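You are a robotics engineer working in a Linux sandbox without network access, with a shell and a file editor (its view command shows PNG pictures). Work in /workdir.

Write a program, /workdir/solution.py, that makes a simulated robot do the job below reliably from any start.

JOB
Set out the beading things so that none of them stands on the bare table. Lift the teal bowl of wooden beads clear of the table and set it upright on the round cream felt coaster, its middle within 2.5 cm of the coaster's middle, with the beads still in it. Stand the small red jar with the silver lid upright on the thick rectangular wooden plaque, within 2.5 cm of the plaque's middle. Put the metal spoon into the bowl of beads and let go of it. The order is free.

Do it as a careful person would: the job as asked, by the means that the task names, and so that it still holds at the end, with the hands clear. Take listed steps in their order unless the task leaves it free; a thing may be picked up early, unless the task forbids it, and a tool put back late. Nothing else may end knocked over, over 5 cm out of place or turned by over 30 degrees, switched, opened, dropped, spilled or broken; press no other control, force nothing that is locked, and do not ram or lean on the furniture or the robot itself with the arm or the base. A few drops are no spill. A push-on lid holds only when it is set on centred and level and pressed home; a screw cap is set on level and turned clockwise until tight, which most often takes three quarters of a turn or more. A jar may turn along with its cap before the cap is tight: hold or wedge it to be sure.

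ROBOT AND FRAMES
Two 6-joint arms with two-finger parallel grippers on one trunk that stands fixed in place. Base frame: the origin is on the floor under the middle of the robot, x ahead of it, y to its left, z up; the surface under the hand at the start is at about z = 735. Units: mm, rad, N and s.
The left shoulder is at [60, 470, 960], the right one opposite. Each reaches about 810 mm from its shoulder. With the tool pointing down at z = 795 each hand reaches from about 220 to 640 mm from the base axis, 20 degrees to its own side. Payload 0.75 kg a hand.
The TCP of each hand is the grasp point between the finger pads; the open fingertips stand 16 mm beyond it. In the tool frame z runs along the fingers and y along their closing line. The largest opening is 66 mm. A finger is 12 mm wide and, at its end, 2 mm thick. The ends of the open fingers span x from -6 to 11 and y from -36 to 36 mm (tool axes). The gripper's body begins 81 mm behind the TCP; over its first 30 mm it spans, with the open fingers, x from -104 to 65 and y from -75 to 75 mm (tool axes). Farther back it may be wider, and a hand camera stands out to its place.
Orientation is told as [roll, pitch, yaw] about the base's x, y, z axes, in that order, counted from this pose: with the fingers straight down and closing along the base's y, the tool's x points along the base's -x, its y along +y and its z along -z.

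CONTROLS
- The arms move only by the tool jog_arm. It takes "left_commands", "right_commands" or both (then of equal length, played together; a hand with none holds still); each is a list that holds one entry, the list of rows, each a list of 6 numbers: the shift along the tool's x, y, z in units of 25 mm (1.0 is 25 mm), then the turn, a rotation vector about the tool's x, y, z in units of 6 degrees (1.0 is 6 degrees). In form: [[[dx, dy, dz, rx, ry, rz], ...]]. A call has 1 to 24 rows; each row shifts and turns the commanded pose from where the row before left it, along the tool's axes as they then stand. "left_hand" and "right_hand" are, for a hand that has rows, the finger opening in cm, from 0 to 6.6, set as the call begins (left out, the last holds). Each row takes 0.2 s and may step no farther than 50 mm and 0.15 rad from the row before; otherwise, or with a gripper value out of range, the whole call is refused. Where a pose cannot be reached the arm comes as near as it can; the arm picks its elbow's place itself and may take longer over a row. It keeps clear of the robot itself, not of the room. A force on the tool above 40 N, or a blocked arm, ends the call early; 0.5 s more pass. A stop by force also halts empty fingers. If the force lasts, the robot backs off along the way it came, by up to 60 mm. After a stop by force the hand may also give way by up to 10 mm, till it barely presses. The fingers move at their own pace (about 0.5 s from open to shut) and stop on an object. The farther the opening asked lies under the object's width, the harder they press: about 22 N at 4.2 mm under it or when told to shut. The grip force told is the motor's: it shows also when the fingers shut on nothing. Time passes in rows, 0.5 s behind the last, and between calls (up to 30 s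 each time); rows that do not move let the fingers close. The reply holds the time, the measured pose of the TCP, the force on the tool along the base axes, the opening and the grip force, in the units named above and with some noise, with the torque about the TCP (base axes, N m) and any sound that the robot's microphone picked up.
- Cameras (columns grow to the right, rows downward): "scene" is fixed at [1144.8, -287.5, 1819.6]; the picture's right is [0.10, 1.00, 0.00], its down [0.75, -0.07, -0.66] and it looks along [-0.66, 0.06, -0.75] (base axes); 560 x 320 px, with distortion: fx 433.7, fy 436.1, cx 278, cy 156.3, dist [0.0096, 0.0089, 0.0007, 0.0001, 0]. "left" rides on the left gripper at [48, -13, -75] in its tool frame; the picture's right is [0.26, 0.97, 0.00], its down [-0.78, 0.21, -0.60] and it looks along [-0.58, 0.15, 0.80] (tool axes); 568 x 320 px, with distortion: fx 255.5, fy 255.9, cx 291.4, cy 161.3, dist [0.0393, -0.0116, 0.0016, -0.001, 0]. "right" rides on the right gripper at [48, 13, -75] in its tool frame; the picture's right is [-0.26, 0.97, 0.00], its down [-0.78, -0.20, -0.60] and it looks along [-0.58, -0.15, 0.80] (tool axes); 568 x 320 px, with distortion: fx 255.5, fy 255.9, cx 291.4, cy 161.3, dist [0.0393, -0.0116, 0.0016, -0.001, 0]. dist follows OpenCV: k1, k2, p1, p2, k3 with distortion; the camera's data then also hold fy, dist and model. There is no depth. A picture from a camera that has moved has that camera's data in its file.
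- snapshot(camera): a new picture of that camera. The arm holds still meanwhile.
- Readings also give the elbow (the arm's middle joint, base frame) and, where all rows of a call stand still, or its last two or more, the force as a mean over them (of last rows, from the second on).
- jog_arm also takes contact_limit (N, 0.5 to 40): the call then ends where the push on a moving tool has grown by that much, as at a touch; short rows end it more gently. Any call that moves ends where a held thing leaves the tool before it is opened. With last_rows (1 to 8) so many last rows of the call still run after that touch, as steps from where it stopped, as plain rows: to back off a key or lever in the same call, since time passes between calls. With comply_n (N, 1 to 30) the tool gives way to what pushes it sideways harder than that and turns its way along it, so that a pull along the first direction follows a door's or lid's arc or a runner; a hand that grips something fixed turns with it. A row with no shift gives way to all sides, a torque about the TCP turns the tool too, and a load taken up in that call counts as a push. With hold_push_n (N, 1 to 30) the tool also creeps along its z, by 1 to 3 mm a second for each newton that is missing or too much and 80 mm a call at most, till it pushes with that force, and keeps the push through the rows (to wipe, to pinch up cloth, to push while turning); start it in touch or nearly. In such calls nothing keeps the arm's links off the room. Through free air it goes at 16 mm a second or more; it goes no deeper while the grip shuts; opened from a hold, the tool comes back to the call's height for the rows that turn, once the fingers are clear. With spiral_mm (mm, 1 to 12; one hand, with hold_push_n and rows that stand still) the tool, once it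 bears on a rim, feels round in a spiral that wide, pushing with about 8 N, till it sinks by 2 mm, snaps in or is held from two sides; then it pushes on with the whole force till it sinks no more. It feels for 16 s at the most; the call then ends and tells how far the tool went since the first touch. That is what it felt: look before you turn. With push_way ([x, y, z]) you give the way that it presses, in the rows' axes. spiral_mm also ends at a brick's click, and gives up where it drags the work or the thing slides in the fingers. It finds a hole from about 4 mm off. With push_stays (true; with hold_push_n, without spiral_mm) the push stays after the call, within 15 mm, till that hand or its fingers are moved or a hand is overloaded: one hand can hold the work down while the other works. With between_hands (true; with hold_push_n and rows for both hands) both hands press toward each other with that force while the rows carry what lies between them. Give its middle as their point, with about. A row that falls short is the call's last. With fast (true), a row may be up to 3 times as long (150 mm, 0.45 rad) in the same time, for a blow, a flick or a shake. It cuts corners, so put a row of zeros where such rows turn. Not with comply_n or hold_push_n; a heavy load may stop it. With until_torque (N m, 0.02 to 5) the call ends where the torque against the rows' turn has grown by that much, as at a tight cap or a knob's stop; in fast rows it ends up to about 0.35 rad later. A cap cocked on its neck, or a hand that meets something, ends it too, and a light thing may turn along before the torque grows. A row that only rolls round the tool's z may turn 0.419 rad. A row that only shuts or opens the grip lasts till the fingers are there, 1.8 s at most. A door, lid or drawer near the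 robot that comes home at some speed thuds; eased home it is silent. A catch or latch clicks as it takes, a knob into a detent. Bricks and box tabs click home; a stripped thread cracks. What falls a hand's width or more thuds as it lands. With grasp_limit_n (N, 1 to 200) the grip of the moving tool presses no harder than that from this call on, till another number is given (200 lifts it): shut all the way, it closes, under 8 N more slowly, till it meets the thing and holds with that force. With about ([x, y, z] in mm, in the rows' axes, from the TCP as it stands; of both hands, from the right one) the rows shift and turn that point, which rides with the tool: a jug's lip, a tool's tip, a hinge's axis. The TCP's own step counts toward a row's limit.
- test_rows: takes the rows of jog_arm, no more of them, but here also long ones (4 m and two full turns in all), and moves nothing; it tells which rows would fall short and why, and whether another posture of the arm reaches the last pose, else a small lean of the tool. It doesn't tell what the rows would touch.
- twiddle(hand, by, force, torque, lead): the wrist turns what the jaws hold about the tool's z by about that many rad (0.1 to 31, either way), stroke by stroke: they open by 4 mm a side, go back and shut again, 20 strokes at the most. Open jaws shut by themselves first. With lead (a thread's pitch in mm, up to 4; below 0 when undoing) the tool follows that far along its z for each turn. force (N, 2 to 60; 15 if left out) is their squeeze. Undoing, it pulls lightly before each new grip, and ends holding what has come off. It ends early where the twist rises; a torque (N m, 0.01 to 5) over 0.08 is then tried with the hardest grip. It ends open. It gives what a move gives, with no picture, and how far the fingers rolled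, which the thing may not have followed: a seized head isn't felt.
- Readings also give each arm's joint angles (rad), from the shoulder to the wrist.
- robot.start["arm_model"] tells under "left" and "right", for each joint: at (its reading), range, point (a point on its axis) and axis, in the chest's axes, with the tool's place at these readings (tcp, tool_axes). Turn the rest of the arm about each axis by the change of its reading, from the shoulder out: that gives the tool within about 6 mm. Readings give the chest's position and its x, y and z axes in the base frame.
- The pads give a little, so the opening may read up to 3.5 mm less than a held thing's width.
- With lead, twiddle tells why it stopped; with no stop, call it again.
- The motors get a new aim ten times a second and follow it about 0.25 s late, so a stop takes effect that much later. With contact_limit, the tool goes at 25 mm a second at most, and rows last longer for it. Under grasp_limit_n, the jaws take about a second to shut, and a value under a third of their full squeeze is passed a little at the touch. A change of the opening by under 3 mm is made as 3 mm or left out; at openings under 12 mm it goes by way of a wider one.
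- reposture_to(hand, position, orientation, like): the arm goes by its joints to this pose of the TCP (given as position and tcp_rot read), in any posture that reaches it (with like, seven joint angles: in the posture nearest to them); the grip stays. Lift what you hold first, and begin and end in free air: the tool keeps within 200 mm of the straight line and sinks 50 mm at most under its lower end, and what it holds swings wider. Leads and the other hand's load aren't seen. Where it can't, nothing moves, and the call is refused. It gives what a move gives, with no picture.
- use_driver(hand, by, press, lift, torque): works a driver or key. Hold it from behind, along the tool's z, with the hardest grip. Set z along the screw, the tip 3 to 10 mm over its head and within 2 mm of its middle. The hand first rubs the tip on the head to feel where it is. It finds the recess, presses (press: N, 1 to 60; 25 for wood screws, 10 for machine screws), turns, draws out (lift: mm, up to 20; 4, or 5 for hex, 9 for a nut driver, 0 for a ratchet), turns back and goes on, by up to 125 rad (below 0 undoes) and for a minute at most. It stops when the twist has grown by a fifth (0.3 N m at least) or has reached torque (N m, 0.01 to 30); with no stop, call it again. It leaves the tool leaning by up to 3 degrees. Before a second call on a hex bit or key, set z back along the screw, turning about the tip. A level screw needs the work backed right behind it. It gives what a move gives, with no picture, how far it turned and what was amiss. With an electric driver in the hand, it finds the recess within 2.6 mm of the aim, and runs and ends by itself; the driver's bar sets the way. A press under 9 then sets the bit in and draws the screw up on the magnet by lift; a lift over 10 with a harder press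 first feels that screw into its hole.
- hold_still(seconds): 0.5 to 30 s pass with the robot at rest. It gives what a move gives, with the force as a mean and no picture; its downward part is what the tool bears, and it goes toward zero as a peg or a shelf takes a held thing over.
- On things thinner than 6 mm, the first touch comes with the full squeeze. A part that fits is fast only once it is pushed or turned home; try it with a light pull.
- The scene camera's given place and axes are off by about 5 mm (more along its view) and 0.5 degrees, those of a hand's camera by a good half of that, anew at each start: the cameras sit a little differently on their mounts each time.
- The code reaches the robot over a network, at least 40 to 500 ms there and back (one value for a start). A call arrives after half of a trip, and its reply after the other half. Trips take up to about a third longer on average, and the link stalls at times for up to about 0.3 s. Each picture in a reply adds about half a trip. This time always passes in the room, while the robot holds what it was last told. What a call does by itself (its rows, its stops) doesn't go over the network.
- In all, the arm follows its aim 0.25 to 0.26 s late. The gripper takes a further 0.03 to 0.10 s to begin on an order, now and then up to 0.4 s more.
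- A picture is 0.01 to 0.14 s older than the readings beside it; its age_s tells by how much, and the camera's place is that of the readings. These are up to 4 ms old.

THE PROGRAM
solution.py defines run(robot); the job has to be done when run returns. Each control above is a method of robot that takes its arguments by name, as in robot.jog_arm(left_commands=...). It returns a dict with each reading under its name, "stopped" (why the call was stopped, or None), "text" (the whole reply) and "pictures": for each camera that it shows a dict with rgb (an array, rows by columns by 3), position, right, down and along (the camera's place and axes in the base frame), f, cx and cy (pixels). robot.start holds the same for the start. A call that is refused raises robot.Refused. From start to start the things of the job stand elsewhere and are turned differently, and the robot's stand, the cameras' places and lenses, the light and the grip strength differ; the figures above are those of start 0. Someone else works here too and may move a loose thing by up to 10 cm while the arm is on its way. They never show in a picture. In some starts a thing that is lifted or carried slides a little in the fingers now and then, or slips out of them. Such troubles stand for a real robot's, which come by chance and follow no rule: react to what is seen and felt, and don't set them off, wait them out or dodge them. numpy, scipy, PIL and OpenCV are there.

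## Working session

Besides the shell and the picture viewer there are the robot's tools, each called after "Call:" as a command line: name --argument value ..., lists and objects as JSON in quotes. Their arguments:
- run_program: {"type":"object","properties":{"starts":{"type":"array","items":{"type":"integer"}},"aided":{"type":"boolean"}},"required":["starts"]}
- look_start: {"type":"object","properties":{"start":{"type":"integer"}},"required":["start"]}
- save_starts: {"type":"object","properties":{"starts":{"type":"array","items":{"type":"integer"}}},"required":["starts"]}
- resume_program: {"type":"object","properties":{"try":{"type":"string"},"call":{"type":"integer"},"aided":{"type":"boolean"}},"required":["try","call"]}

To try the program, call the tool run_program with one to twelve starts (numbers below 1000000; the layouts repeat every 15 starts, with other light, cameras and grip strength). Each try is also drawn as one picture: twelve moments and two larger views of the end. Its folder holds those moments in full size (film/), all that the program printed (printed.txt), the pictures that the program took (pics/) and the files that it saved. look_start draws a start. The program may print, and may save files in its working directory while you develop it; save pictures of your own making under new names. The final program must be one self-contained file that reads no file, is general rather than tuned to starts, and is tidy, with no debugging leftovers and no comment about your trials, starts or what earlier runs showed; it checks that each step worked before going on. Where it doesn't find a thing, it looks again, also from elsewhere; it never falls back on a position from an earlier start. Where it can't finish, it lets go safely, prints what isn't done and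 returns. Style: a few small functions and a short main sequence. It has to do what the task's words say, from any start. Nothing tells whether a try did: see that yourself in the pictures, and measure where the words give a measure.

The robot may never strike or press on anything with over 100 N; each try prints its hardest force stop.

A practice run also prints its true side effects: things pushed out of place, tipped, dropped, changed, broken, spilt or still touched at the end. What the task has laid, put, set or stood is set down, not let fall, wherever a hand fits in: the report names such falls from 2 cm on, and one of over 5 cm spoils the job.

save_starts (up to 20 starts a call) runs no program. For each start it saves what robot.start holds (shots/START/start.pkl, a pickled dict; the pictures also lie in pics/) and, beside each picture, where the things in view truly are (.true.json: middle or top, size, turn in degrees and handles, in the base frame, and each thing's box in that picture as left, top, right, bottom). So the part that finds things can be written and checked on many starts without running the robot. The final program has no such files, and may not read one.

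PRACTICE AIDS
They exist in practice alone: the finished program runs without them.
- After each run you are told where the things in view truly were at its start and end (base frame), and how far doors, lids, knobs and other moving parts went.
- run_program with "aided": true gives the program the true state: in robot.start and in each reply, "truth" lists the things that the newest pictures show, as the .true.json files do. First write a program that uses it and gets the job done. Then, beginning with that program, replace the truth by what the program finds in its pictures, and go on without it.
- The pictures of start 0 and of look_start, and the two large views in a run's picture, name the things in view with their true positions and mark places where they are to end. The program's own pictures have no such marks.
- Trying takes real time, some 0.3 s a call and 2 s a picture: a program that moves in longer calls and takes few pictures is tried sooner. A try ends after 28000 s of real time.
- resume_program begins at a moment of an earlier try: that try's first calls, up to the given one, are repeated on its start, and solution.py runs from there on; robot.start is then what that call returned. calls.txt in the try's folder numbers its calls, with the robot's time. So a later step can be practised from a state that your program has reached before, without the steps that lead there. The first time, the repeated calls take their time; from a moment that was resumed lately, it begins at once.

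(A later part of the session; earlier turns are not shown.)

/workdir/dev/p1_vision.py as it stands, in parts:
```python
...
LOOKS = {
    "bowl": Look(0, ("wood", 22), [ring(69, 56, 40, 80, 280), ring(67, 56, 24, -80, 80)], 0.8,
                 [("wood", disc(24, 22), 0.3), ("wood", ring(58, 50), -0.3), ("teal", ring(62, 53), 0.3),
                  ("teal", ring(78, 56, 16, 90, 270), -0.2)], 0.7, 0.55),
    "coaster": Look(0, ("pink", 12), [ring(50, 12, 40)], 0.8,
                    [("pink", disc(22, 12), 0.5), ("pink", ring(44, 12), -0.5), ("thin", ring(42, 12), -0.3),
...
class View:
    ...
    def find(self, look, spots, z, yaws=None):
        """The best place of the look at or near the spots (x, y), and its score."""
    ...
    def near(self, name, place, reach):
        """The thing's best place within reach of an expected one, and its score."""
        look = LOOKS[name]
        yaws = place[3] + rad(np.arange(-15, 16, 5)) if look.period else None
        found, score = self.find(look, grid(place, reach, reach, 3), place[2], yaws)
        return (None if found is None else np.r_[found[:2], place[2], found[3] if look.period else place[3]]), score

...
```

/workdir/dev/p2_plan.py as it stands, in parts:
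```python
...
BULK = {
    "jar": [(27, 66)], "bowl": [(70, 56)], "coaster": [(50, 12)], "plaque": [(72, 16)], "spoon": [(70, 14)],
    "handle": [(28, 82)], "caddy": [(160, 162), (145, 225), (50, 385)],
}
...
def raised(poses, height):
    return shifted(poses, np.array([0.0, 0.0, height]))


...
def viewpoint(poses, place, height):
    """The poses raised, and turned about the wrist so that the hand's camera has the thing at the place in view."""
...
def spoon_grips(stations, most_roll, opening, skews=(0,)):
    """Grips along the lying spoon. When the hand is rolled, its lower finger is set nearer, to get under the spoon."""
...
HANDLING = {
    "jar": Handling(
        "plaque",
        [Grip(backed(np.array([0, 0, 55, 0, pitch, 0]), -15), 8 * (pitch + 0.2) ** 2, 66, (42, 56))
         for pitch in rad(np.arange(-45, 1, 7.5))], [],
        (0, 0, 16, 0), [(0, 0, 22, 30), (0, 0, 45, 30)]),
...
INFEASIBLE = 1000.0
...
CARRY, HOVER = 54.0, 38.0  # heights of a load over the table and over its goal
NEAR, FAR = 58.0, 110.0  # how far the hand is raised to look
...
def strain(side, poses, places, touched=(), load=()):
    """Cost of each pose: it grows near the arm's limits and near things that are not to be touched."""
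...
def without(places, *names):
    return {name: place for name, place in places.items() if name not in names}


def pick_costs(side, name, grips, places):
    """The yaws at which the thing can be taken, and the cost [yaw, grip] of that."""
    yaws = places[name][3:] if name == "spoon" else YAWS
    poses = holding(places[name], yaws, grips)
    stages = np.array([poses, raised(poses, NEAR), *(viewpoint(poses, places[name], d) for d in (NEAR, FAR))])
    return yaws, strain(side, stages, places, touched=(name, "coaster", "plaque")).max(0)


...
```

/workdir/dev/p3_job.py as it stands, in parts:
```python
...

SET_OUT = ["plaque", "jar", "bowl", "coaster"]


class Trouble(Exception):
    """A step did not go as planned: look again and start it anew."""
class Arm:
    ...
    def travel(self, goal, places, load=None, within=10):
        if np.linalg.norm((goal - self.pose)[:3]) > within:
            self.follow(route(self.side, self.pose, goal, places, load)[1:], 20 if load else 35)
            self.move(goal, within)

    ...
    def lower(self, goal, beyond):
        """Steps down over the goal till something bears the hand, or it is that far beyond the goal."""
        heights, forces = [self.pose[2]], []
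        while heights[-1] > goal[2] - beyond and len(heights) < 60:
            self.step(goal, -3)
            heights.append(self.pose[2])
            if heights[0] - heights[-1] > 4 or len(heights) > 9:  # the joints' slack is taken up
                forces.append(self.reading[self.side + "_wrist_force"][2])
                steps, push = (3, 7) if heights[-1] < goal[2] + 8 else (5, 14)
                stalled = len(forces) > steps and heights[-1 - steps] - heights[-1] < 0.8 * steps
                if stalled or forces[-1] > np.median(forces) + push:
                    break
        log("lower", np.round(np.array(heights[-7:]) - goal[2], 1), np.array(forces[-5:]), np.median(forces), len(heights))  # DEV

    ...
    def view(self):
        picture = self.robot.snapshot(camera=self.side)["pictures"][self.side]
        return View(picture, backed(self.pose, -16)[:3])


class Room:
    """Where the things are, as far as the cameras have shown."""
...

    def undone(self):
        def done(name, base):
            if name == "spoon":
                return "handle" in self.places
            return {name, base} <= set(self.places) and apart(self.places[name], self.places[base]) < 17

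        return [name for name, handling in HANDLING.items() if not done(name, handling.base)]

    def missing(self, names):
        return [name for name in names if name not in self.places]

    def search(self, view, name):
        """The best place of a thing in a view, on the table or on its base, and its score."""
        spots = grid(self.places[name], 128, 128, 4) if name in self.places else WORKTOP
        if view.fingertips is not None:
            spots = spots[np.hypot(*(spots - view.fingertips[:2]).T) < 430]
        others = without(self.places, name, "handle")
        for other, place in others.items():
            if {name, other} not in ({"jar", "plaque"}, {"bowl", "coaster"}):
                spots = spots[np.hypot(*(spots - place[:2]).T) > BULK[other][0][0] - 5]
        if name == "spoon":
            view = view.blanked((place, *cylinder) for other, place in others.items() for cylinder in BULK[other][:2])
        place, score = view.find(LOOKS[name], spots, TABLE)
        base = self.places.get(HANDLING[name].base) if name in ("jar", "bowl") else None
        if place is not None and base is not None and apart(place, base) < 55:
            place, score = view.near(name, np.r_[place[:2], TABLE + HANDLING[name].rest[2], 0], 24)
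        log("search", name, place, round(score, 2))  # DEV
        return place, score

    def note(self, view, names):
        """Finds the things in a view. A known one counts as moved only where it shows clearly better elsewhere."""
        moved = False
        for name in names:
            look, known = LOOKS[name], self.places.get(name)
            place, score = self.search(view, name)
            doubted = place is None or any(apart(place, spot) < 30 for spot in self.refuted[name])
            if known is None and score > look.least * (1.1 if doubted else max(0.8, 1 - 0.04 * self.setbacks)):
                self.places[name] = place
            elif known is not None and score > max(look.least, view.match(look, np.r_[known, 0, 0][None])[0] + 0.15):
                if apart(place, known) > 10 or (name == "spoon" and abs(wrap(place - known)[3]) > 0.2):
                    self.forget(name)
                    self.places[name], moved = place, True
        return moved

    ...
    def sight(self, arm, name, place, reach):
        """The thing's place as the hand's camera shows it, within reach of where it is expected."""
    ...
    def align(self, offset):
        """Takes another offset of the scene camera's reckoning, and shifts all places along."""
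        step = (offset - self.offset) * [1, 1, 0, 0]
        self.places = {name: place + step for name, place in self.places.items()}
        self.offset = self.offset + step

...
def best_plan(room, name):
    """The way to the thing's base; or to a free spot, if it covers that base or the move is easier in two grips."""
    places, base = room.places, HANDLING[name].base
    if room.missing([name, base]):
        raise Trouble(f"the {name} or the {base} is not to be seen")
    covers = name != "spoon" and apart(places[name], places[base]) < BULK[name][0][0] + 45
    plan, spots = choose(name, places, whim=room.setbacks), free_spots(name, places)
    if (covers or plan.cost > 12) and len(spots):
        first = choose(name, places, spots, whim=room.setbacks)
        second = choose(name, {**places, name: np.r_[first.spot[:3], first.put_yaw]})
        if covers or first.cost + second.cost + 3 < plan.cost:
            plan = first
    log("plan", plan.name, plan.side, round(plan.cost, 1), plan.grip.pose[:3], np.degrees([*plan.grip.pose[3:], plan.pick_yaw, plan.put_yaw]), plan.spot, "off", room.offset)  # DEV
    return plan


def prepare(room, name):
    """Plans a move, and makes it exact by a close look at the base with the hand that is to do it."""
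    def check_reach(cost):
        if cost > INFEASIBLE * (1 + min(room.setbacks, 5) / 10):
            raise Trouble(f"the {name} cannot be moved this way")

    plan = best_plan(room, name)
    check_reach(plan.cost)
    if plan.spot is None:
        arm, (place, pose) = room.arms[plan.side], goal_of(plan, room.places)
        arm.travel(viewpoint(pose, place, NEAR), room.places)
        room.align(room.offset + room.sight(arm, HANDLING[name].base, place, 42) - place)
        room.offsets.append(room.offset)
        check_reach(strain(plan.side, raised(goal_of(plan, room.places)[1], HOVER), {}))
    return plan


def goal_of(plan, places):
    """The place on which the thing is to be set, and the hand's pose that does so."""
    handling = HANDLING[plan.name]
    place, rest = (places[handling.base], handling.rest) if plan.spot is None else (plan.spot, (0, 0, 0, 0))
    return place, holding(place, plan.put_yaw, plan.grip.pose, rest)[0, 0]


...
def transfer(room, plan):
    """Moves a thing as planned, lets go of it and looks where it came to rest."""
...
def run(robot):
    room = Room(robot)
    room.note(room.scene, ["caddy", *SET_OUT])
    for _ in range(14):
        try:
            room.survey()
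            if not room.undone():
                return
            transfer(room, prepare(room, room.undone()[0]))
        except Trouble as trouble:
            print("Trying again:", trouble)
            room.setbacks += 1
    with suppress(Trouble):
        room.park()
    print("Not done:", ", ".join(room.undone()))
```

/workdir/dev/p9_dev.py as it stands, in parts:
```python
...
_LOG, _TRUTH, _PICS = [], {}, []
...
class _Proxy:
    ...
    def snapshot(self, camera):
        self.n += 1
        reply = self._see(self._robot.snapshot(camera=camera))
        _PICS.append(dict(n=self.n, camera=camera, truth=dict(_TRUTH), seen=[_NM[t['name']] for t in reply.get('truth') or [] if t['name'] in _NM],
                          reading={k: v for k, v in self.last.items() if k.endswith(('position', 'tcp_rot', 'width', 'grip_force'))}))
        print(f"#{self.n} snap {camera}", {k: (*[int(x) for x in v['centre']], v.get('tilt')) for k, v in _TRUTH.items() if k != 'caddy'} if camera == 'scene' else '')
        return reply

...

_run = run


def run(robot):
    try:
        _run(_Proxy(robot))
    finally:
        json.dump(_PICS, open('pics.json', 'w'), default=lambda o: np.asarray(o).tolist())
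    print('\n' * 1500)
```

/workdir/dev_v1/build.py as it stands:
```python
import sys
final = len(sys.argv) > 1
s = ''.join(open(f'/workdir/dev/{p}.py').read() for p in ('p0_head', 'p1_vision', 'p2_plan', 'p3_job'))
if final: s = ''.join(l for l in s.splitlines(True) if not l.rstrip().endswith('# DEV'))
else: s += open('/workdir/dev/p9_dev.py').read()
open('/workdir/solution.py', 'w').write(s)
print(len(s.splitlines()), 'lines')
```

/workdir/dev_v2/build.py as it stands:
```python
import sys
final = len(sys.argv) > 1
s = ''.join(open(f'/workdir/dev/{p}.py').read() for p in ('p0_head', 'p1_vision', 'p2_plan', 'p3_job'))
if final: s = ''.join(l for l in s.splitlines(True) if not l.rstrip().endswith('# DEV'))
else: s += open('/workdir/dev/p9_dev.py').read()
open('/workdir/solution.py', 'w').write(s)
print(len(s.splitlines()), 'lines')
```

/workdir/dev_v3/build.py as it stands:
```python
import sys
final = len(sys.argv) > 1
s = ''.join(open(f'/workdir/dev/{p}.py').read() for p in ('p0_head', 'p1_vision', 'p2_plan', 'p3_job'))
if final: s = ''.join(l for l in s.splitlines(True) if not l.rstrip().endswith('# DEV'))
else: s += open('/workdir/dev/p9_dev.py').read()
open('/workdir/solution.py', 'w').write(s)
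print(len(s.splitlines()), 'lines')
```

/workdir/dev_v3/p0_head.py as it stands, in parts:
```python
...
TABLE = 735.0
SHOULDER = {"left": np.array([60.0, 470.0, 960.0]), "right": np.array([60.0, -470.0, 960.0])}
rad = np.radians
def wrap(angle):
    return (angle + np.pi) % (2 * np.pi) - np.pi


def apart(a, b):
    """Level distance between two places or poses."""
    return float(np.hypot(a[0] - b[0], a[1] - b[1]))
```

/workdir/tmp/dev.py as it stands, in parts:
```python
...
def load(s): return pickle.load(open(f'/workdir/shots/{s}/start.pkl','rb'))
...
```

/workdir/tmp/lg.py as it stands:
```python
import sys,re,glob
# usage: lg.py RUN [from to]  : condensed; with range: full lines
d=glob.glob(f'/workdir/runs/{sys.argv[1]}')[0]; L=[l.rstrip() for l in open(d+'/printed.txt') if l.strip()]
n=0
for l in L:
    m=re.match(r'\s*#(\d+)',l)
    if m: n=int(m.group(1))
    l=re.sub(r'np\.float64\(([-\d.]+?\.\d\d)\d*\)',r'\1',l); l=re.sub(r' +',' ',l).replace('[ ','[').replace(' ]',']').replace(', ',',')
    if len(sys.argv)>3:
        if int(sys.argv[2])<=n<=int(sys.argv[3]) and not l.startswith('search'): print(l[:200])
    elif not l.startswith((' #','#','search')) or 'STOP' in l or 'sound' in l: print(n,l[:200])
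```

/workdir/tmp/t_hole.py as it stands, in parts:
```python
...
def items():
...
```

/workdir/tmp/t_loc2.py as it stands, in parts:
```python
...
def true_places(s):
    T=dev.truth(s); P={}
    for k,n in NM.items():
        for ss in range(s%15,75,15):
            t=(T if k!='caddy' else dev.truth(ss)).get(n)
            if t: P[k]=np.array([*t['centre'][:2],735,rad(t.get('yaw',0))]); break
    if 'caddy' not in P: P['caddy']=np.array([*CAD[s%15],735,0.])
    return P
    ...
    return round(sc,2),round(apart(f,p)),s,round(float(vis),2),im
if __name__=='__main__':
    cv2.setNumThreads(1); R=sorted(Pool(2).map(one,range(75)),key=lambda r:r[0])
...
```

Call:
resume_program --try "014_start26" --call 202 --aided true

```text
start 26: the program ran to its end; ended at 1604 s after 1069 calls; force stops 0; side effects: none; picture: runs/018_start26/film.png
truly, at the start (base frame, mm): wood bead bowl middle [387.0, 144.0, 763.0], turned 129.0 degrees; wool coaster middle [315.0, -127.0, 741.0], turned -170.0 degrees; bead jar middle [423.0, -335.0, 768.0], turned 83.0 degrees; wooden plaque middle [572.0, -224.0, 743.0], turned -157.0 degrees; bead spoon middle [584.0, 91.0, 742.0], turned 77.0 degrees; black caddy cup middle [587.0, 297.0, 827.0], turned -90.0 degrees
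truly, at the end (base frame, mm): wood bead bowl middle [318.0, -132.0, 775.0], turned 60.0 degrees; wool coaster middle [315.0, -127.0, 741.0], turned -170.0 degrees; bead jar middle [571.0, -217.0, 784.0], turned 24.0 degrees; wooden plaque middle [572.0, -224.0, 743.0], turned -157.0 degrees; bead spoon middle [637.0, 35.0, 742.0], turned 78.0 degrees; felt pen middle [585.0, 382.0, 860.0], turned -90.0 degrees; felt pen middle [595.0, 434.0, 860.0], turned -91.0 degrees; felt pen middle [637.0, 372.0, 860.0], turned -91.0 degrees; felt pen middle [646.0, 424.0, 860.0], turned -90.0 degrees; black caddy cup middle [616.0, 403.0, 827.0], turned -90.0 degrees; black caddy cup middle [587.0, 297.0, 827.0], turned -90.0 degrees; felt pen middle [691.0, 353.0, 860.0], turned -90.0 degrees; turning tool caddy basket middle [654.0, 335.0, 804.0], turned to -0.0 degrees (shut 0.0, open 360.0)
truly, parts that move: turning tool caddy basket turns from 0 (shut) to 360 (open) degrees: -0 at the start, -0 to -0 on the way, -0 at the end
9.3, 802.6] [  0 -23  30] F [2.2, 0.5, -6.5] w 65.7 0.0  
  #1059 r t1593.8 n1 [582.3, -217.6, 810.9] [  0 -24  30] F [8.3, 2.8, -8.6] w 65.7 0.0  
  #1060 r t1594.6 n1 [581.3, -217.9, 815.9] [  0 -23  30] F [2.9, 1.6, -8.4] w 65.7 0.1  
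  #1061 r t1595.4 n1 [580.4, -217.7, 823.4] [  0 -23  30] F [-0.1, -0.2, -8.9] w 65.7 0.0  
  #1062 r t1596.1 n1 [579.7, -218.3, 830.4] [  0 -23  30] F [-2.1, -0.7, -8.6] w 65.7 0.1  
  #1063 r t1596.9 n1 [580.6, -217.5, 836.1] [  0 -23  30] F [-1.9, -0.5, -8.7] w 65.7 0.2  
  #1064 r t1597.7 n1 [580.9, -217.1, 843.8] [  0 -23  30] F [-2.7, -1.6, -8.1] w 65.7 0.1  
  #1065 r t1598.4 n1 [580.9, -217.1, 850.9] [  0 -23  30] F [-2.9, -1.8, -9.4] w 65.7 0.1  
  #1066 r t1600.0 n5 [533.6, -242.7, 868.6] [ 0 -8 30] F [2.1, 1.0, -7.7] w 65.7 0.1  
#1067 snap right 
sight jar [ 576.1  -217.71  751.      0.52] 0.77  err [ 5.1 -0.7] z 0.0 tyaw 24.0
  #1068 r t1604.1 n16 [330.2, -448.3, 1077.0] [  0 -27  20] F [11.0, 1.7, 5.3] w 65.7 0.0  
Not done: bowl, spoon
```

```bash
cd /workdir && python tmp/sm.py 017; python tmp/sm.py 018; grep -h "^plan" runs/01[78]*/printed.txt | tr -s ' ' | cut -c1-130
```

```text
017_start14 calls 157 Fmax 22 jar 4 bowl 14 spoon 404 <<14 Trying again: the bowl or the coaster is not to be seen>> <<25 Trying again: the bowl or the coaster is not to be seen>> <<36 Trying again: the bowl or the coaster is not to be seen>> <<47 Trying again: the bowl or the coaster is not to be seen>> <<58 Trying again: the bowl or the coaster is not to be seen>> <<69 Trying again: the bowl or the coaster is not to be seen>> <<80 Trying again: the bowl or the coaster is not to be seen>> <<91 Trying again: the bowl or the coaster is not to be seen>> <<102 Trying again: the bowl or the coaster is not to be seen>> <<113 Trying again: the bowl or the coaster is not to be seen>> <<124 Trying again: the bowl or the coaster is not to be seen>> <<135 Trying again: the bowl or the coaster is not to be seen>> <<146 Trying again: the bowl or the coaster is not to be seen>> <<157 Trying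 again: the bowl or the coaster is not to be seen>> <<157 Not done: bowl,spoon>>
018_start26 calls 1068 Fmax 28 jar 5 bowl 6 spoon 360 trace:plaque 0.78 err [-7.5 9.4] trace:spoon 0.94 err [-1.9 -11.3] 
  jar/r3* ja:0.58[3,0] ja:0.68[5,-3] grasp+0 put-12 ja:0.71[3,-1] 
  jar/r1 pl:1.13[-3,-3] ja:0.72[-2,-4] ja:0.81[-1,-8] grasp+1 put+2 ja:0.65[3,0] 
  jar/r3* ja:0.53[4,3] ja:0.68[5,0] grasp-1 put-14 ja:0.67[3,-1] 
  jar/r1 pl:1.13[-2,-2] ja:0.67[-2,-5] ja:0.78[-1,-8] grasp+1 put+2 ja:0.67[3,-1] 
  jar/r3* ja:0.53[5,2] ja:0.68[4,0] grasp+1 put-14 ja:0.72[3,-1] 
  jar/r1 pl:1.12[-2,-1] ja:0.69[-3,-4] ja:0.77[-1,-8] grasp+0 put+1 ja:0.65[3,-1] 
  jar/r3* ja:0.55[4,4] ja:0.71[6,-2] grasp-1 put-14 ja:0.72[4,-3] 
  jar/r1 pl:1.13[-2,-3] ja:0.69[-2,-2] ja:0.88[-1,-9] grasp+1 put+2 ja:0.62[2,0] 
  jar/r3* ja:0.56[2,2] ja:0.7[5,-2] grasp-3 put-13 ja:0.74[4,-2] 
  jar/r1 pl:1.14[-2,-3] ja:0.7[-3,-4] ja:0.84[-1,-8] grasp-2 put-2 ja:0.65[4,0] 
  jar/r3* ja:0.53[5,3] ja:0.63[4,-1] grasp+40 <<861 Trying again: the fingers have landed on the jar>> 
  jar/r3* ja:0.56[2,4] ja:0.7[5,-3] grasp+45 <<896 Trying again: the fingers have landed on the jar>> 
  jar/r3* ja:0.57[3,2] ja:0.76[6,-2] grasp-1 put-14 ja:0.8[0,-7] 
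  jar/r1 pl:1.16[1,1] ja:0.83[5,4] ja:0.95[4,2] grasp+1 put+1 ja:0.77[5,-1] <<1068 Not done: bowl,spoon>>
plan jar right 2.6 [ 1.96 0. 40.13] [ 0. -7.5 0. 0. 345. ] [ 450. -350. 735. 0.] off [0. 0. 0. 0.] 
plan jar right 1.1 [ 1.96 0. 40.13] [ 0. -7.5 0. 270. 15. ] None off [-5.98 20. 0. 0. ] 
plan jar right 2.8 [ 1.96 0. 40.13] [ 0. -7.5 0. 15. 345. ] [ 450. -350. 735. 0.] off [6.88 2.22 0. 0. ] 
plan jar right 1.1 [ 1.96 0. 40.13] [ 0. -7.5 0. 270. 15. ] None off [3.78 7.22 0. 0. ] 
plan jar right 2.8 [ 1.96 0. 40.13] [ 0. -7.5 0. 15. 345. ] [ 450. -350. 735. 0.] off [7.14 3.09 0. 0. ] 
plan jar right 1.1 [ 1.96 0. 40.13] [ 0. -7.5 0. 270. 15. ] None off [5.66 5.94 0. 0. ] 
plan jar right 2.8 [ 1.96 0. 40.13] [ 0. -7.5 0. 15. 345. ] [ 450. -350. 735. 0.] off [7.57 3.7 0. 0. ] 
plan jar right 1.1 [ 1.96 0. 40.13] [ 0. -7.5 0. 270. 15. ] None off [6.3 5.7 0. 0. ] 
plan jar right 2.8 [ 1.96 0. 40.13] [ 0. -7.5 0. 15. 345. ] [ 450. -350. 735. 0.] off [7.62 4.21 0. 0. ] 
plan jar right 1.1 [ 1.96 0. 40.13] [ 0. -7.5 0. 270. 15. ] None off [6.5 5.75 0. 0. ] 
plan jar right 2.8 [ 1.96 0. 40.13] [ 0. -7.5 0. 15. 345. ] [ 450. -350. 735. 0.] off [7.53 4.44 0. 0. ] 
plan jar right 3.1 [ 1.96 0. 40.13] [ 0. -7.5 0. 0. 345. ] [ 450. -350. 735. 0.] off [6.79 5.69 0. 0. ] 
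plan jar right 3.2 [ 3.88 0. 40.51] [ 0. -15. 0. 15. 285.] [ 450. -350. 735. 0.] off [5.95 6.86 0. 0. ] 
plan jar right 1.3 [ 5.74 0. 41.14] [ 0. -22.5 0. 45. 30. ] None off [5.29 7.98 0. 0. ] 
```

```bash
cd /workdir && grep -E "^(search|trace|sight|plan|#[0-9]+ snap)" runs/018_start26/printed.txt | sed -e 's/{.*//' | tr -s ' ' | cut -c1-110 | sed -n '1,62p'; python tmp/lg.py 018_start26 846 862
```

```text
search caddy [653.7 331.6 735. -0.12] 0.78 err [-0.3 -3.4] z 0.0 tyaw None
search plaque [ 564.33 -213.74 735. 0.37] 0.76 err [-7.7 10.3] z 0.0 tyaw -157.0
search jar [ 571.99 -268.2 735. -0.03] 0.91 err [ 9. -44.2] z -16.0 tyaw 97.0
search bowl [ 550.02 -173.31 735. 0.26] 0.42 err [232. -41.3] z -12.0 tyaw 60.0
search coaster [ 628.95 -522.94 735. 0.28] 0.31 err [ 313.9 -395.9] z 0.0 tyaw -170.0
#1 snap scene 
search plaque [ 564.39 -213.02 735. 0.37] 0.74 err [-7.6 11. ] z 0.0 tyaw -157.0
search jar [ 571.99 -268.03 735. 0.1 ] 0.91 err [ 9. -44.] z -16.0 tyaw 97.0
search bowl [ 222.38 -366.66 735. 0.21] 0.39 err [ -95.6 -234.7] z -12.0 tyaw 60.0
search coaster [ 628.88 -522.86 735. 0.17] 0.32 err [ 313.9 -395.9] z 0.0 tyaw -170.0
#4 snap scene 
search plaque [ 564.38 -213.97 735. 0.37] 0.79 err [-7.6 10. ] z 0.0 tyaw -157.0
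search bowl [ 314.5 -159.72 735. 0.19] 0.88 err [ -3.5 -27.7] z -12.0 tyaw 60.0
search coaster [ 628.58 -523.01 735. 0.12] 0.33 err [ 313.6 -396. ] z 0.0 tyaw -170.0
#5 snap left 
search plaque [ 359.14 -203.09 735.03 1.97] 0.58 err [-212.9 20.9] z 0.0 tyaw -157.0
search coaster None 0.0 
#10 snap scene 
search plaque [ 586.59 -220.64 735. 1.95] 0.65 err [14.6 3.4] z 0.0 tyaw -157.0
search coaster [ 628.74 -523.03 735. 0.11] 0.32 err [ 313.7 -396. ] z 0.0 tyaw -170.0
#11 snap right 
search plaque [ 545.92 -216.79 734.54 0.41] 0.91 err [-26.1 7.2] z -0.5 tyaw -157.0
search coaster [ 612.48 -524.05 734.65 -0.1 ] 0.3 err [ 297.5 -397. ] z -0.4 tyaw -170.0
trace plaque [ 564.5 -214.63 734.54 0.37] 0.78 err [-7.5 9.4] z -0.5 tyaw -157.0
search spoon [ 475.67 -494.54 735. 6.1 ] 0.84 err [-161.3 -529.5] z 4.0 tyaw 78.0
#15 snap scene 
search spoon [ 596.1 -567.09 735. 4.78] 0.75 err [ -40.9 -602.1] z 4.0 tyaw 78.0
#16 snap left 
search spoon [637.99 23.61 734.81 1.46] 1.27 err [ 1. -11.4] z 3.8 tyaw 78.0
trace spoon [635.05 23.74 734.81 1.33] 0.94 err [ -1.9 -11.3] z 3.8 tyaw 78.0
plan jar right 2.6 [ 1.96 0. 40.13] [ 0. -7.5 0. 0. 345. ] [ 450. -350. 735. 0.] off [0. 0. 0. 0.] 
#20 snap right 
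sight jar [ 566.01 -223.59 735. -0.03] 0.58 err [3. 0.4] z -16.0 tyaw 97.0
#22 snap right 
sight jar [ 567.99 -226.79 735. -0.03] 0.68 err [ 5. -2.8] z -16.0 tyaw 97.0
#49 snap scene 
search plaque [ 582.63 -219.37 735. 1.86] 0.73 err [10.6 4.6] z 0.0 tyaw -157.0
#87 snap right 
sight jar [ 445.25 -343.63 735. 6.02] 0.71 err [ 3.2 -0.6] z 0.0 tyaw 81.0
#89 snap scene 
search plaque [ 575.54 -198.95 735. 1.85] 0.68 err [ 3.5 25. ] z 0.0 tyaw -157.0
search jar [ 585.84 -407.05 735. 0.26] 0.22 err [143.8 -64. ] z 0.0 tyaw 81.0
search bowl [317.03 -65.13 735. 0.14] 0.29 err [-1. 66.9] z -12.0 tyaw 60.0
search coaster [ 622.52 -503.01 735. 0.19] 0.32 err [ 307.5 -376. ] z 0.0 tyaw -170.0
#91 snap scene 
search coaster [ 619.9 -503.41 735. 0.13] 0.33 err [ 304.9 -376.4] z 0.0 tyaw -170.0
#92 snap left 
search coaster None 0.0 
#97 snap scene 
search coaster [ 622.67 -503.02 735. 0.17] 0.32 err [ 307.7 -376. ] z 0.0 tyaw -170.0
#98 snap right 
search coaster [ 611.45 -525.7 734.61 -0.06] 0.31 err [ 296.5 -398.7] z -0.4 tyaw -170.0
search spoon [617.14 -10.38 735. 1.48] 0.66 err [-19.9 -45.4] z 4.0 tyaw 78.0
plan jar right 1.1 [ 1.96 0. 40.13] [ 0. -7.5 0. 270. 15. ] None off [-5.98 20. 0. 0. ] 
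#102 snap right 
sight plaque [ 569.22 -226.76 734.54 0.39] 1.13 err [-2.8 -2.8] z -0.5 tyaw -157.0
#105 snap right 
sight jar [ 440.22 -347.01 735. 6.02] 0.72 err [-1.8 -4. ] z 0.0 tyaw 81.0
#108 snap right 
sight jar [ 440.65 -351.1 735. 6.02] 0.81 err [-1.4 -8.1] z 0.0 tyaw 81.0
#136 snap scene 
search plaque [ 568.39 -188.85 735. 0.88] 0.59 err [-3.6 35.1] z 0.0 tyaw -157.0
 #846 r t1330.6 n16 [362.1,-314.8,1085.9] [5 -8 20] F [12.9,7.1,8.5] w 66.1 0.0
 #847 r t1334.4 n16 [331.2,-443.0,1069.7] [1 -24 20] F [10.8,1.9,7.4] w 66.1 0.0
plan jar right 2.8 [1.96 0. 40.13] [0. -7.5 0. 15. 345.] [450. -350. 735. 0.] off [7.53 4.44 0. 0.]
 #848 r t1338.7 n16 [551.2,-275.1,885.3] [0 2 15] F [-23.5,-10.2,-2.2] w 66.1 0.1
#849 snap right
sight jar [572.8 -219.1 735. 0.11] 0.53 err [4.8 2.9] z -16.0 tyaw 129.0
 #850 r t1341.0 n6 [543.6,-228.4,835.6] [-1 3 15] F [-20.3,-10.9,1.7] w 66.1 0.0
#851 snap right
sight jar [572.53 -223.18 735. 0.11] 0.63 err [4.5 -1.2] z -16.0 tyaw 129.0
 #852 r t1342.6 n4 [543.5,-227.7,835.6] [-1 3 15] F [-20.0,-9.6,1.2] w 66.1 0.0
 #853 r t1343.8 n3 [576.0,-217.0,831.9] [0 -8 15] F [9.2,6.1,3.6] w 66.1 0.0
 #854 r t1344.5 n1 [574.6,-221.6,827.3] [0 -7 15] F [14.3,8.0,0.3] w 66.1 0.0
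 #855 r t1345.3 n1 [574.1,-222.9,825.5] [0 -7 15] F [15.0,7.9,2.7] w 66.1 0.0
 #856 r t1346.1 n1 [572.9,-223.6,819.0] [0 -7 15] F [18.6,9.5,0.2] w 66.1 0.1
 #857 r t1346.8 n1 [574.0,-223.5,819.2] [0 -8 15] F [10.0,5.8,1.0] w 66.1 0.1
 #858 r t1347.6 n1 [574.3,-223.4,819.1] [0 -8 15] F [5.4,2.7,2.5] w 66.1 0.0
 #859 r t1348.4 n1 [575.0,-223.0,818.8] [0 -8 15] F [-7.6,-4.1,0.6] w 66.1 0.0
 #860 r t1349.1 n1 [575.1,-223.0,818.7] [0 -8 15] F [0.6,0.6,4.6] w 66.1 0.0
 #861 r t1349.9 n1 [574.4,-222.9,815.6] [0 -8 15] F [-8.9,-4.0,3.9] w 66.1 0.0
lower [50.4 43.9 44.1 44. 43.7 43.6 40.5] [1. 2.5 0.6 4.6 3.9] 1.75 8
grasp jar [574.42 -222.68 775.13 0. -0.13 0.26] [-0.02 -0.22 40.47 0. -0. -0.]
Trying again: the fingers have landed on the jar
 #862 r t1350.7 n1 [573.0,-223.4,815.6] [0 -7 15] F [-10.7,-4.6,-1.5] w 66.1 0.0
```

```bash
cd /workdir && cat > tmp/ed.py <<'E'
V,P,J,D=[f'/workdir/dev/{p}.py' for p in ('p1_vision','p2_plan','p3_job','p9_dev')]
def sub(f,a,b,n=1):
    s=open(f).read(); assert s.count(a)>=1,(f,a); assert n==0 or s.count(a)==n,(f,a,s.count(a)); open(f,'w').write(s.replace(a,b))
E
cd tmp && python - <<'E'
from ed import *
sub(J,'steps, push = (3, 7) if heights[-1] < goal[2] + 8 else (5, 14)','steps, push = (3, 7) if heights[-1] < goal[2] + 8 else (8, 14)')
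sub(J,'''    def undone(self):
        def done(name, base):
            if name == "spoon":
                return "handle" in self.places
            return {name, base} <= set(self.places) and apart(self.places[name], self.places[base]) < 17

        return [name for name, handling in HANDLING.items() if not done(name, handling.base)]
''','''    def paired(self, name, within):
        """True if the jar or the bowl stands on its base, or if the base bears it, within that distance."""
        partner = self.places.get(PARTNER.get(name))
        return name in self.places and partner is not None and apart(self.places[name], partner) < within

    def undone(self):
        return [name for name in HANDLING if not ("handle" in self.places if name == "spoon" else self.paired(name, 17))]
''')
sub(J,'''SET_OUT = ["plaque", "jar", "bowl", "coaster"]
''','''PARTNER = {"plaque": "jar", "jar": "plaque", "bowl": "coaster", "coaster": "bowl"}
''')
sub(J,'SET_OUT','PARTNER',0)
sub(J,'''        for other, place in others.items():
            if {name, other} not in ({"jar", "plaque"}, {"bowl", "coaster"}):
                spots = spots[np.hypot(*(spots - place[:2]).T) > BULK[other][0][0] - 5]
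''','''        for other, place in without(others, PARTNER.get(name)).items():
            spots = spots[np.hypot(*(spots - place[:2]).T) > BULK[other][0][0] - 5]
''')
sub(J,'''        place, score = view.find(LOOKS[name], spots, TABLE)
        base = self.places.get(HANDLING[name].base) if name in ("jar", "bowl") else None
        if place is not None and base is not None and apart(place, base) < 55:
            place, score = view.near(name, np.r_[place[:2], TABLE + HANDLING[name].rest[2], 0], 24)
''','''        place, score = view.find(LOOKS[name], spots, self.places[name][2] if name in self.places else TABLE)
        if place is not None and name in ("jar", "bowl"):
            on_base = PARTNER[name] in self.places and apart(place, self.places[PARTNER[name]]) < 55
            place, score = view.near(name, np.r_[place[:2], TABLE + HANDLING[name].rest[2] * on_base, 0], 24)
''')
sub(J,'''                if apart(place, known) > 10 or (name == "spoon" and abs(wrap(place - known)[3]) > 0.2):
''','''                turned = name == "spoon" and abs(wrap(place - known)[3]) > 0.2
                if turned or apart(place, known) > (40 if self.paired(name, 17) else 10):
''')
sub(J,'''    if room.missing([name, base]):
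        raise Trouble(f"the {name} or the {base} is not to be seen")
''','')
sub(J,'''def prepare(room, name):
    """Plans a move, and makes it exact by a close look at the base with the hand that is to do it."""
    def check_reach(cost):
        if cost > INFEASIBLE * (1 + min(room.setbacks, 5) / 10):
            raise Trouble(f"the {name} cannot be moved this way")

    plan = best_plan(room, name)
    check_reach(plan.cost)
    if plan.spot is None:
        arm, (place, pose) = room.arms[plan.side], goal_of(plan, room.places)
        arm.travel(viewpoint(pose, place, NEAR), room.places)
        room.align(room.offset + room.sight(arm, HANDLING[name].base, place, 42) - place)
        room.offsets.append(room.offset)
        check_reach(strain(plan.side, raised(goal_of(plan, room.places)[1], HOVER), {}))
    return plan
''','''def prepare(room):
    """Plans the next move, and makes it exact by a close look at the base with the hand that is to do it."""
    limit = INFEASIBLE * (1 + min(room.setbacks, 5) / 10)
    plans = (best_plan(room, name) for name in room.undone() if not room.missing([name, HANDLING[name].base]))
    plan = next((plan for plan in plans if plan.cost < limit), None)
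    if plan is None:
        raise Trouble("what is left is out of sight or out of reach")
    if plan.spot is None:
        arm, (place, pose) = room.arms[plan.side], goal_of(plan, room.places)
        arm.travel(viewpoint(pose, place, NEAR), room.places)
        room.align(room.offset + room.sight(arm, HANDLING[plan.name].base, place, 42) - place)
        room.offsets.append(room.offset)
        if strain(plan.side, raised(goal_of(plan, room.places)[1], HOVER), {}) > limit:
            raise Trouble("the base is farther off than it seemed")
    return plan
''')
sub(J,'transfer(room, prepare(room, room.undone()[0]))','transfer(room, prepare(room))')
# practice only: when resumed in mid-job, seed the places of covered bases from the truth
sub(D,'''_run = run
''','''_run = run
_init = Room.__init__


def _seeded(self, robot):
    _init(self, robot)
    if robot.start.get('clock', 0) > 5 and _SEED:
        robot.snapshot('scene')
        for n, z in (('jar', 751), ('plaque', 735), ('bowl', 747), ('coaster', 735)):
            self.places[n] = np.r_[_TRUTH[n]['centre'][:2], z, rad(_TRUTH[n].get('yaw', 0))]


_SEED = True
Room.__init__ = _seeded
''')
E
cd .. && python dev/build.py && grep -n "PARTNER" dev/p3_job.py
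```

```text
931 lines
3:PARTNER = {"plaque": "jar", "jar": "plaque", "bowl": "coaster", "coaster": "bowl"}
115:        partner = self.places.get(PARTNER.get(name))
130:        for other, place in without(others, PARTNER.get(name)).items():
136:            on_base = PARTNER[name] in self.places and apart(place, self.places[PARTNER[name]]) < 55
227:        self.note(self.scene, PARTNER)
228:        self.look_around(PARTNER)
359:    room.note(room.scene, ["caddy", *PARTNER])
```

Call:
resume_program --try "014_start14" --call 227 --aided true

```text
start 14: the program ran to its end; ended at 459 s after 161 calls; force stops 0; side effects: none; picture: runs/019_start14/film.png
truly, at the start (base frame, mm): wood bead bowl middle [264.0, 133.0, 763.0], turned -110.0 degrees; wool coaster middle [342.0, -192.0, 741.0], turned 86.0 degrees; bead jar middle [377.0, -299.0, 768.0], turned 57.0 degrees; wooden plaque middle [585.0, -165.0, 743.0], turned -115.0 degrees; bead spoon middle [593.0, -9.0, 742.0], turned 139.0 degrees; black caddy cup middle [537.0, 297.0, 827.0], turned -90.0 degrees; felt pen middle [535.0, 382.0, 860.0], turned -90.0 degrees; black caddy cup middle [643.0, 268.0, 827.0], turned -90.0 degrees; felt pen middle [587.0, 373.0, 860.0], turned -90.0 degrees; turning tool caddy basket middle [604.0, 336.0, 804.0], turned to -0.0 degrees (shut 0.0, open 360.0); felt pen middle [641.0, 353.0, 860.0], turned -90.0 degrees; felt pen middle [544.0, 434.0, 860.0], turned -90.0 degrees; black caddy cup middle [565.0, 403.0, 827.0], turned -90.0 degrees
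truly, at the end (base frame, mm): wood bead bowl middle [339.0, -206.0, 775.0], turned -71.0 degrees; wool coaster middle [342.0, -192.0, 741.0], turned 86.0 degrees; bead jar middle [589.0, -166.0, 784.0], turned 131.0 degrees; wooden plaque middle [585.0, -165.0, 743.0], turned -115.0 degrees; bead spoon middle [317.0, -196.0, 791.0], turned 16.0 degrees; felt pen middle [544.0, 434.0, 860.0], turned -90.0 degrees; felt pen middle [535.0, 382.0, 860.0], turned -90.0 degrees; felt pen middle [596.0, 424.0, 860.0], turned -90.0 degrees; felt pen middle [587.0, 373.0, 860.0], turned -90.0 degrees; black caddy cup middle [565.0, 403.0, 827.0], turned -90.0 degrees; black caddy cup middle [537.0, 297.0, 827.0], turned -90.0 degrees; felt pen middle [651.0, 405.0, 860.0], turned -90.0 degrees; felt pen middle [641.0, 353.0, 860.0], turned -90.0 degrees; turning tool caddy basket middle [604.0, 336.0, 804.0], turned to -0.0 degrees (shut 0.0, open 360.0); black caddy cup middle [672.0, 374.0, 827.0], turned -90.0 degrees; chipboard picture postcard middle [580.0, -560.0, 736.0], turned -90.0 degrees
truly, parts that move: turning tool caddy basket turns from 0 (shut) to 360 (open) degrees: -0 at the start, -0 to -0 on the way, -0 at the end
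 0.1  
#155 snap scene {'bowl': (339, -206, 775, 0), 'coaster': (342, -192, 741, 0), 'jar': (589, -166, 784, 0), 'plaque': (585, -165, 743, 0), 'spoon': (317, -195, 791, 30)}
search plaque [ 585.63 -163.93  735.      1.13] 1.12  err [0.6 1.1] z 0.0 tyaw -115.0
search jar [ 588.26 -169.78  751.      0.  ] 0.65  err [-0.7 -3.8] z 0.0 tyaw 131.0
search bowl [ 343.51 -205.81  747.      0.  ] 0.96  err [4.5 0.2] z 0.0 tyaw -71.0
search coaster [ 208.47 -176.19  735.      0.08] 0.25  err [-133.5   15.8] z 0.0 tyaw 86.0
search spoon [ 720.21 -520.9   735.      5.26] 0.67  err [ 403.2 -325.9] z -19.0 tyaw 15.0
  #156 r t446.9 n16 [337.3, -323.8, 1007.9] [-7 -8 34] F [-8.2, -6.5, -4.9] w 65.8 0.1  
  #157 r t450.6 n16 [288.6, -187.7, 899.8] [-21   6  42] F [-5.2, -11.3, -0.6] w 65.8 0.0  
#158 snap right 
peek 1.09 646 
  #159 r t454.8 n16 [340.7, -316.2, 1000.9] [-8 -6 34] F [10.0, 8.0, 2.7] w 65.8 0.1  
  #160 r t458.6 n16 [332.0, -443.1, 1069.7] [  0 -24  20] F [9.7, 0.7, 6.4] w 65.8 0.0
```

Call:
resume_program --try "014_start26" --call 202 --aided true

```text
start 26: the program ran to its end; ended at 381 s after 74 calls; force stops 0; side effects: none; picture: runs/020_start26/film.png
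truly, at the start (base frame, mm): wood bead bowl middle [387.0, 144.0, 763.0], turned 129.0 degrees; wool coaster middle [315.0, -127.0, 741.0], turned -170.0 degrees; bead jar middle [423.0, -335.0, 768.0], turned 83.0 degrees; wooden plaque middle [572.0, -224.0, 743.0], turned -157.0 degrees; bead spoon middle [584.0, 91.0, 742.0], turned 77.0 degrees; black caddy cup middle [587.0, 297.0, 827.0], turned -90.0 degrees
truly, at the end (base frame, mm): wood bead bowl middle [318.0, -132.0, 775.0], turned 60.0 degrees; wool coaster middle [315.0, -127.0, 741.0], turned -170.0 degrees; bead jar middle [563.0, -224.0, 784.0], turned 97.0 degrees; wooden plaque middle [572.0, -224.0, 743.0], turned -157.0 degrees; bead spoon middle [637.0, 35.0, 742.0], turned 78.0 degrees; felt pen middle [585.0, 382.0, 860.0], turned -90.0 degrees; felt pen middle [637.0, 372.0, 860.0], turned -91.0 degrees; felt pen middle [646.0, 424.0, 860.0], turned -90.0 degrees; black caddy cup middle [616.0, 403.0, 827.0], turned -90.0 degrees; black caddy cup middle [587.0, 297.0, 827.0], turned -90.0 degrees; felt pen middle [691.0, 353.0, 860.0], turned -90.0 degrees; felt pen middle [701.0, 405.0, 860.0], turned -91.0 degrees; turning tool caddy basket middle [654.0, 335.0, 804.0], turned to -0.0 degrees (shut 0.0, open 360.0)
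truly, parts that move: turning tool caddy basket turns from 0 (shut) to 360 (open) degrees: -0 at the start, -0 to -0 on the way, -0 at the end
3 735.31   1.48] 0.67  err [ -8.6 -45.1] z 4.3 tyaw 78.0
plan spoon right 2130.0 [-63.4    2.74   9.92] [ 40.    36.   180.    76.12 135.  ] [ 400. -250.  735.    0.] off [ 5.49 20.    0.    0.  ] 
Trying again: what is left is out of sight or out of reach
#73 snap scene {'bowl': (318, -132, 775, 0), 'coaster': (315, -127, 741, 0), 'jar': (563, -224, 784, 0), 'plaque': (572, -224, 743, 0), 'spoon': (637, 35, 742, 18)}
search plaque [ 572.97 -184.79  735.      2.61] 0.61  err [ 1.  39.2] z 0.0 tyaw -157.0
search jar [ 571.62 -221.61  751.      0.  ] 0.79  err [8.6 2.4] z 0.0 tyaw 97.0
search bowl [ 341.4  -139.19  747.      0.  ] 0.28  err [23.4 -7.2] z 0.0 tyaw 60.0
search coaster None 0.0 
search spoon [628.55 -10.1  735.31   1.49] 0.66  err [ -8.4 -45.1] z 4.3 tyaw 78.0
plan spoon right 2120.4 [-63.4    2.74   9.92] [ 40.    36.   180.    76.12 135.  ] [ 400. -250.  735.    0.] off [ 5.49 20.    0.    0.  ] 
Trying again: what is left is out of sight or out of reach
Not done: spoon
```

```bash
cd /workdir && python tmp/sm.py 019; python tmp/sm.py 020; grep -h "^plan" runs/019*/printed.txt runs/020*/printed.txt | tr -s ' ' | cut -c1-130 | head -20
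```

```text
019_start14 calls 160 Fmax 26 jar 4 bowl 14 spoon 25 
  spoon/l20* sp:1.36[-3,-2] sp:1.16[-9,2] grasp+5 put+2 
  spoon/r3 bo:0.97[0,-2] sp:1.41[6,2] sp:1.39[5,2] grasp-0 put-5 peek:646
020_start26 calls 73 Fmax 34 jar 9 bowl 6 spoon 360 trace:spoon 0.94 err [-2.3 -11.1] 
  spoon/r1301* <<8 Trying again: what is left is out of sight or out of reach>> 
  spoon/r1302* <<9 Trying again: what is left is out of sight or out of reach>> 
  spoon/r1303* <<10 Trying again: what is left is out of sight or out of reach>> 
  spoon/r1303* <<11 Trying again: what is left is out of sight or out of reach>> 
  spoon/r1305* sp:1.3[3,10] sp:0.98[12,17] grasp+22 <<44 Trying again: the fingers have landed on the spoon>> 
  spoon/r2123* <<65 Trying again: what is left is out of sight or out of reach>> 
  spoon/r2123* <<66 Trying again: what is left is out of sight or out of reach>> 
  spoon/r2124* <<67 Trying again: what is left is out of sight or out of reach>> 
  spoon/r2125* <<68 Trying again: what is left is out of sight or out of reach>> 
  spoon/r2126* <<69 Trying again: what is left is out of sight or out of reach>> 
  spoon/r2126* <<70 Trying again: what is left is out of sight or out of reach>> 
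  spoon/r2126* <<71 Trying again: what is left is out of sight or out of reach>> 
  spoon/r2130* <<72 Trying again: what is left is out of sight or out of reach>> 
  spoon/r2120* <<73 Trying again: what is left is out of sight or out of reach>> <<73 Not done: spoon>>
plan spoon left 19.5 [54.63 3.87 11.31] [ 0. -45. 200. 146.2 135. ] [450. -50. 735. 0.] off [0. 0. 0. 0.] 
plan spoon right 2.9 [-18. 0. 16.] [ 0. 0. 0. 115.94 0. ] None off [1.18 4.27 0. 0. ] 
plan spoon right 1301.1 [-51.4 2.74 9.92] [-40. -36. 0. 76.12 180. ] [ 300. -300. 735. 0.] off [0. 0. 0. 0.] 
plan spoon right 1301.5 [-51.4 2.74 9.92] [-40. -36. 0. 76.12 180. ] [ 300. -300. 735. 0.] off [0. 0. 0. 0.] 
plan spoon right 1302.9 [-51.4 2.74 9.92] [-40. -36. 0. 76.12 180. ] [ 300. -300. 735. 0.] off [0. 0. 0. 0.] 
plan spoon right 1302.7 [-51.4 2.74 9.92] [-40. -36. 0. 76.12 180. ] [ 300. -300. 735. 0.] off [0. 0. 0. 0.] 
plan spoon right 1304.6 [-51.4 2.74 9.92] [-40. -36. 0. 76.12 180. ] [ 300. -300. 735. 0.] off [0. 0. 0. 0.] 
plan spoon right 2123.1 [-63.4 2.74 9.92] [ 40. 36. 180. 76.12 135. ] [ 400. -250. 735. 0.] off [ 5.49 20. 0. 0. ] 
plan spoon right 2123.2 [-63.4 2.74 9.92] [ 40. 36. 180. 76.12 135. ] [ 400. -250. 735. 0.] off [ 5.49 20. 0. 0. ] 
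plan spoon right 2124.1 [-63.4 2.74 9.92] [ 40. 36. 180. 76.12 135. ] [ 400. -250. 735. 0.] off [ 5.49 20. 0. 0. ] 
plan spoon right 2125.4 [-63.4 2.74 9.92] [ 40. 36. 180. 76.12 135. ] [ 400. -250. 735. 0.] off [ 5.49 20. 0. 0. ] 
plan spoon right 2125.9 [-63.4 2.74 9.92] [ 40. 36. 180. 76.12 135. ] [ 400. -250. 735. 0.] off [ 5.49 20. 0. 0. ] 
plan spoon right 2126.3 [-63.4 2.74 9.92] [ 40. 36. 180. 76.12 135. ] [ 400. -250. 735. 0.] off [ 5.49 20. 0. 0. ] 
plan spoon right 2126.1 [-63.4 2.74 9.92] [ 40. 36. 180. 76.12 135. ] [ 400. -250. 735. 0.] off [ 5.49 20. 0. 0. ] 
plan spoon right 2130.0 [-63.4 2.74 9.92] [ 40. 36. 180. 76.12 135. ] [ 400. -250. 735. 0.] off [ 5.49 20. 0. 0. ] 
plan spoon right 2120.4 [-63.4 2.74 9.92] [ 40. 36. 180. 76.12 135. ] [ 400. -250. 735. 0.] off [ 5.49 20. 0. 0. ] 
```

```bash
cd /workdir/tmp && cat > t_far.py <<'E'
from t_loc2 import true_places
import sys
exec(''.join(open(f'/workdir/dev/{p}.py').read() for p in ('p0_head','p1_vision','p2_plan','p3_job')))
from multiprocessing import Pool
R=np.load('mc.npy'); R=R[R[:,4]>=1000]
G=lambda *a: np.array([g.pose for g in spoon_grips(*a)])
S={'stem':G((-28,-18,-8,2),40,32),'head8k':G((44,),8,56,(-40,-20,0,20,40)),'end':G((-54,-42),40,32),'end8k':G((-58,),8,44,(-40,-20,0,20,40)),'end16k':G((-58,),16,44,(-40,-20,0,20,40)),'mid8k':G((-30,2),8,44,(-40,-20,20,40)),'head60':G((44,),0,56,(-60,60))}
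def one(r):
    P=true_places(int(r[0])); P['jar']=P['plaque']+[0,0,16,0]; P['bowl']=P['coaster']+[0,0,12,0]; P['spoon']=np.r_[r[1:3],735,rad(r[3])]
    return [min(pick_costs(side,'spoon',g,P)[1].min() for side in SHOULDER) for g in S.values()]
if __name__=='__main__':
    R=np.vstack([[11,637,35,78],[14,647,33,122],[5,579,-23,-85],R[:,:4]])
    C=np.array(Pool(2).map(one,R)); N=list(S); print(N); print(C[:3].round())
    for combo in (('stem',),('stem','head8k'),('stem','head8k','end'),('stem','head8k','end8k'),('stem','head8k','end16k'),('stem','head8k','end8k','mid8k'),('stem','head8k','end8k','head60'),N):
        m=C[3:,[N.index(c) for c in combo]].min(1); print(combo,[int((m<t).sum()) for t in (1000,1500,2000)],len(m))
E
python t_far.py
```

```text
['stem', 'head8k', 'end', 'end8k', 'end16k', 'mid8k', 'head60']
[[2.385e+03 3.138e+03 2.344e+03 1.440e+03 1.490e+03 2.492e+03 2.532e+03]
 [1.739e+03 9.000e+00 5.990e+03 7.599e+03 7.599e+03 1.557e+03 2.128e+03]
 [3.000e+00 2.000e+00 1.000e+01 1.372e+03 1.372e+03 4.000e+00 6.000e+00]]
('stem',) [0, 8, 16] 48
('stem', 'head8k') [11, 21, 34] 48
('stem', 'head8k', 'end') [19, 28, 38] 48
('stem', 'head8k', 'end8k') [19, 28, 39] 48
('stem', 'head8k', 'end16k') [20, 28, 39] 48
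('stem', 'head8k', 'end8k', 'mid8k') [19, 28, 39] 48
('stem', 'head8k', 'end8k', 'head60') [21, 28, 39] 48
['stem', 'head8k', 'end', 'end8k', 'end16k', 'mid8k', 'head60'] [22, 28, 39] 48
```

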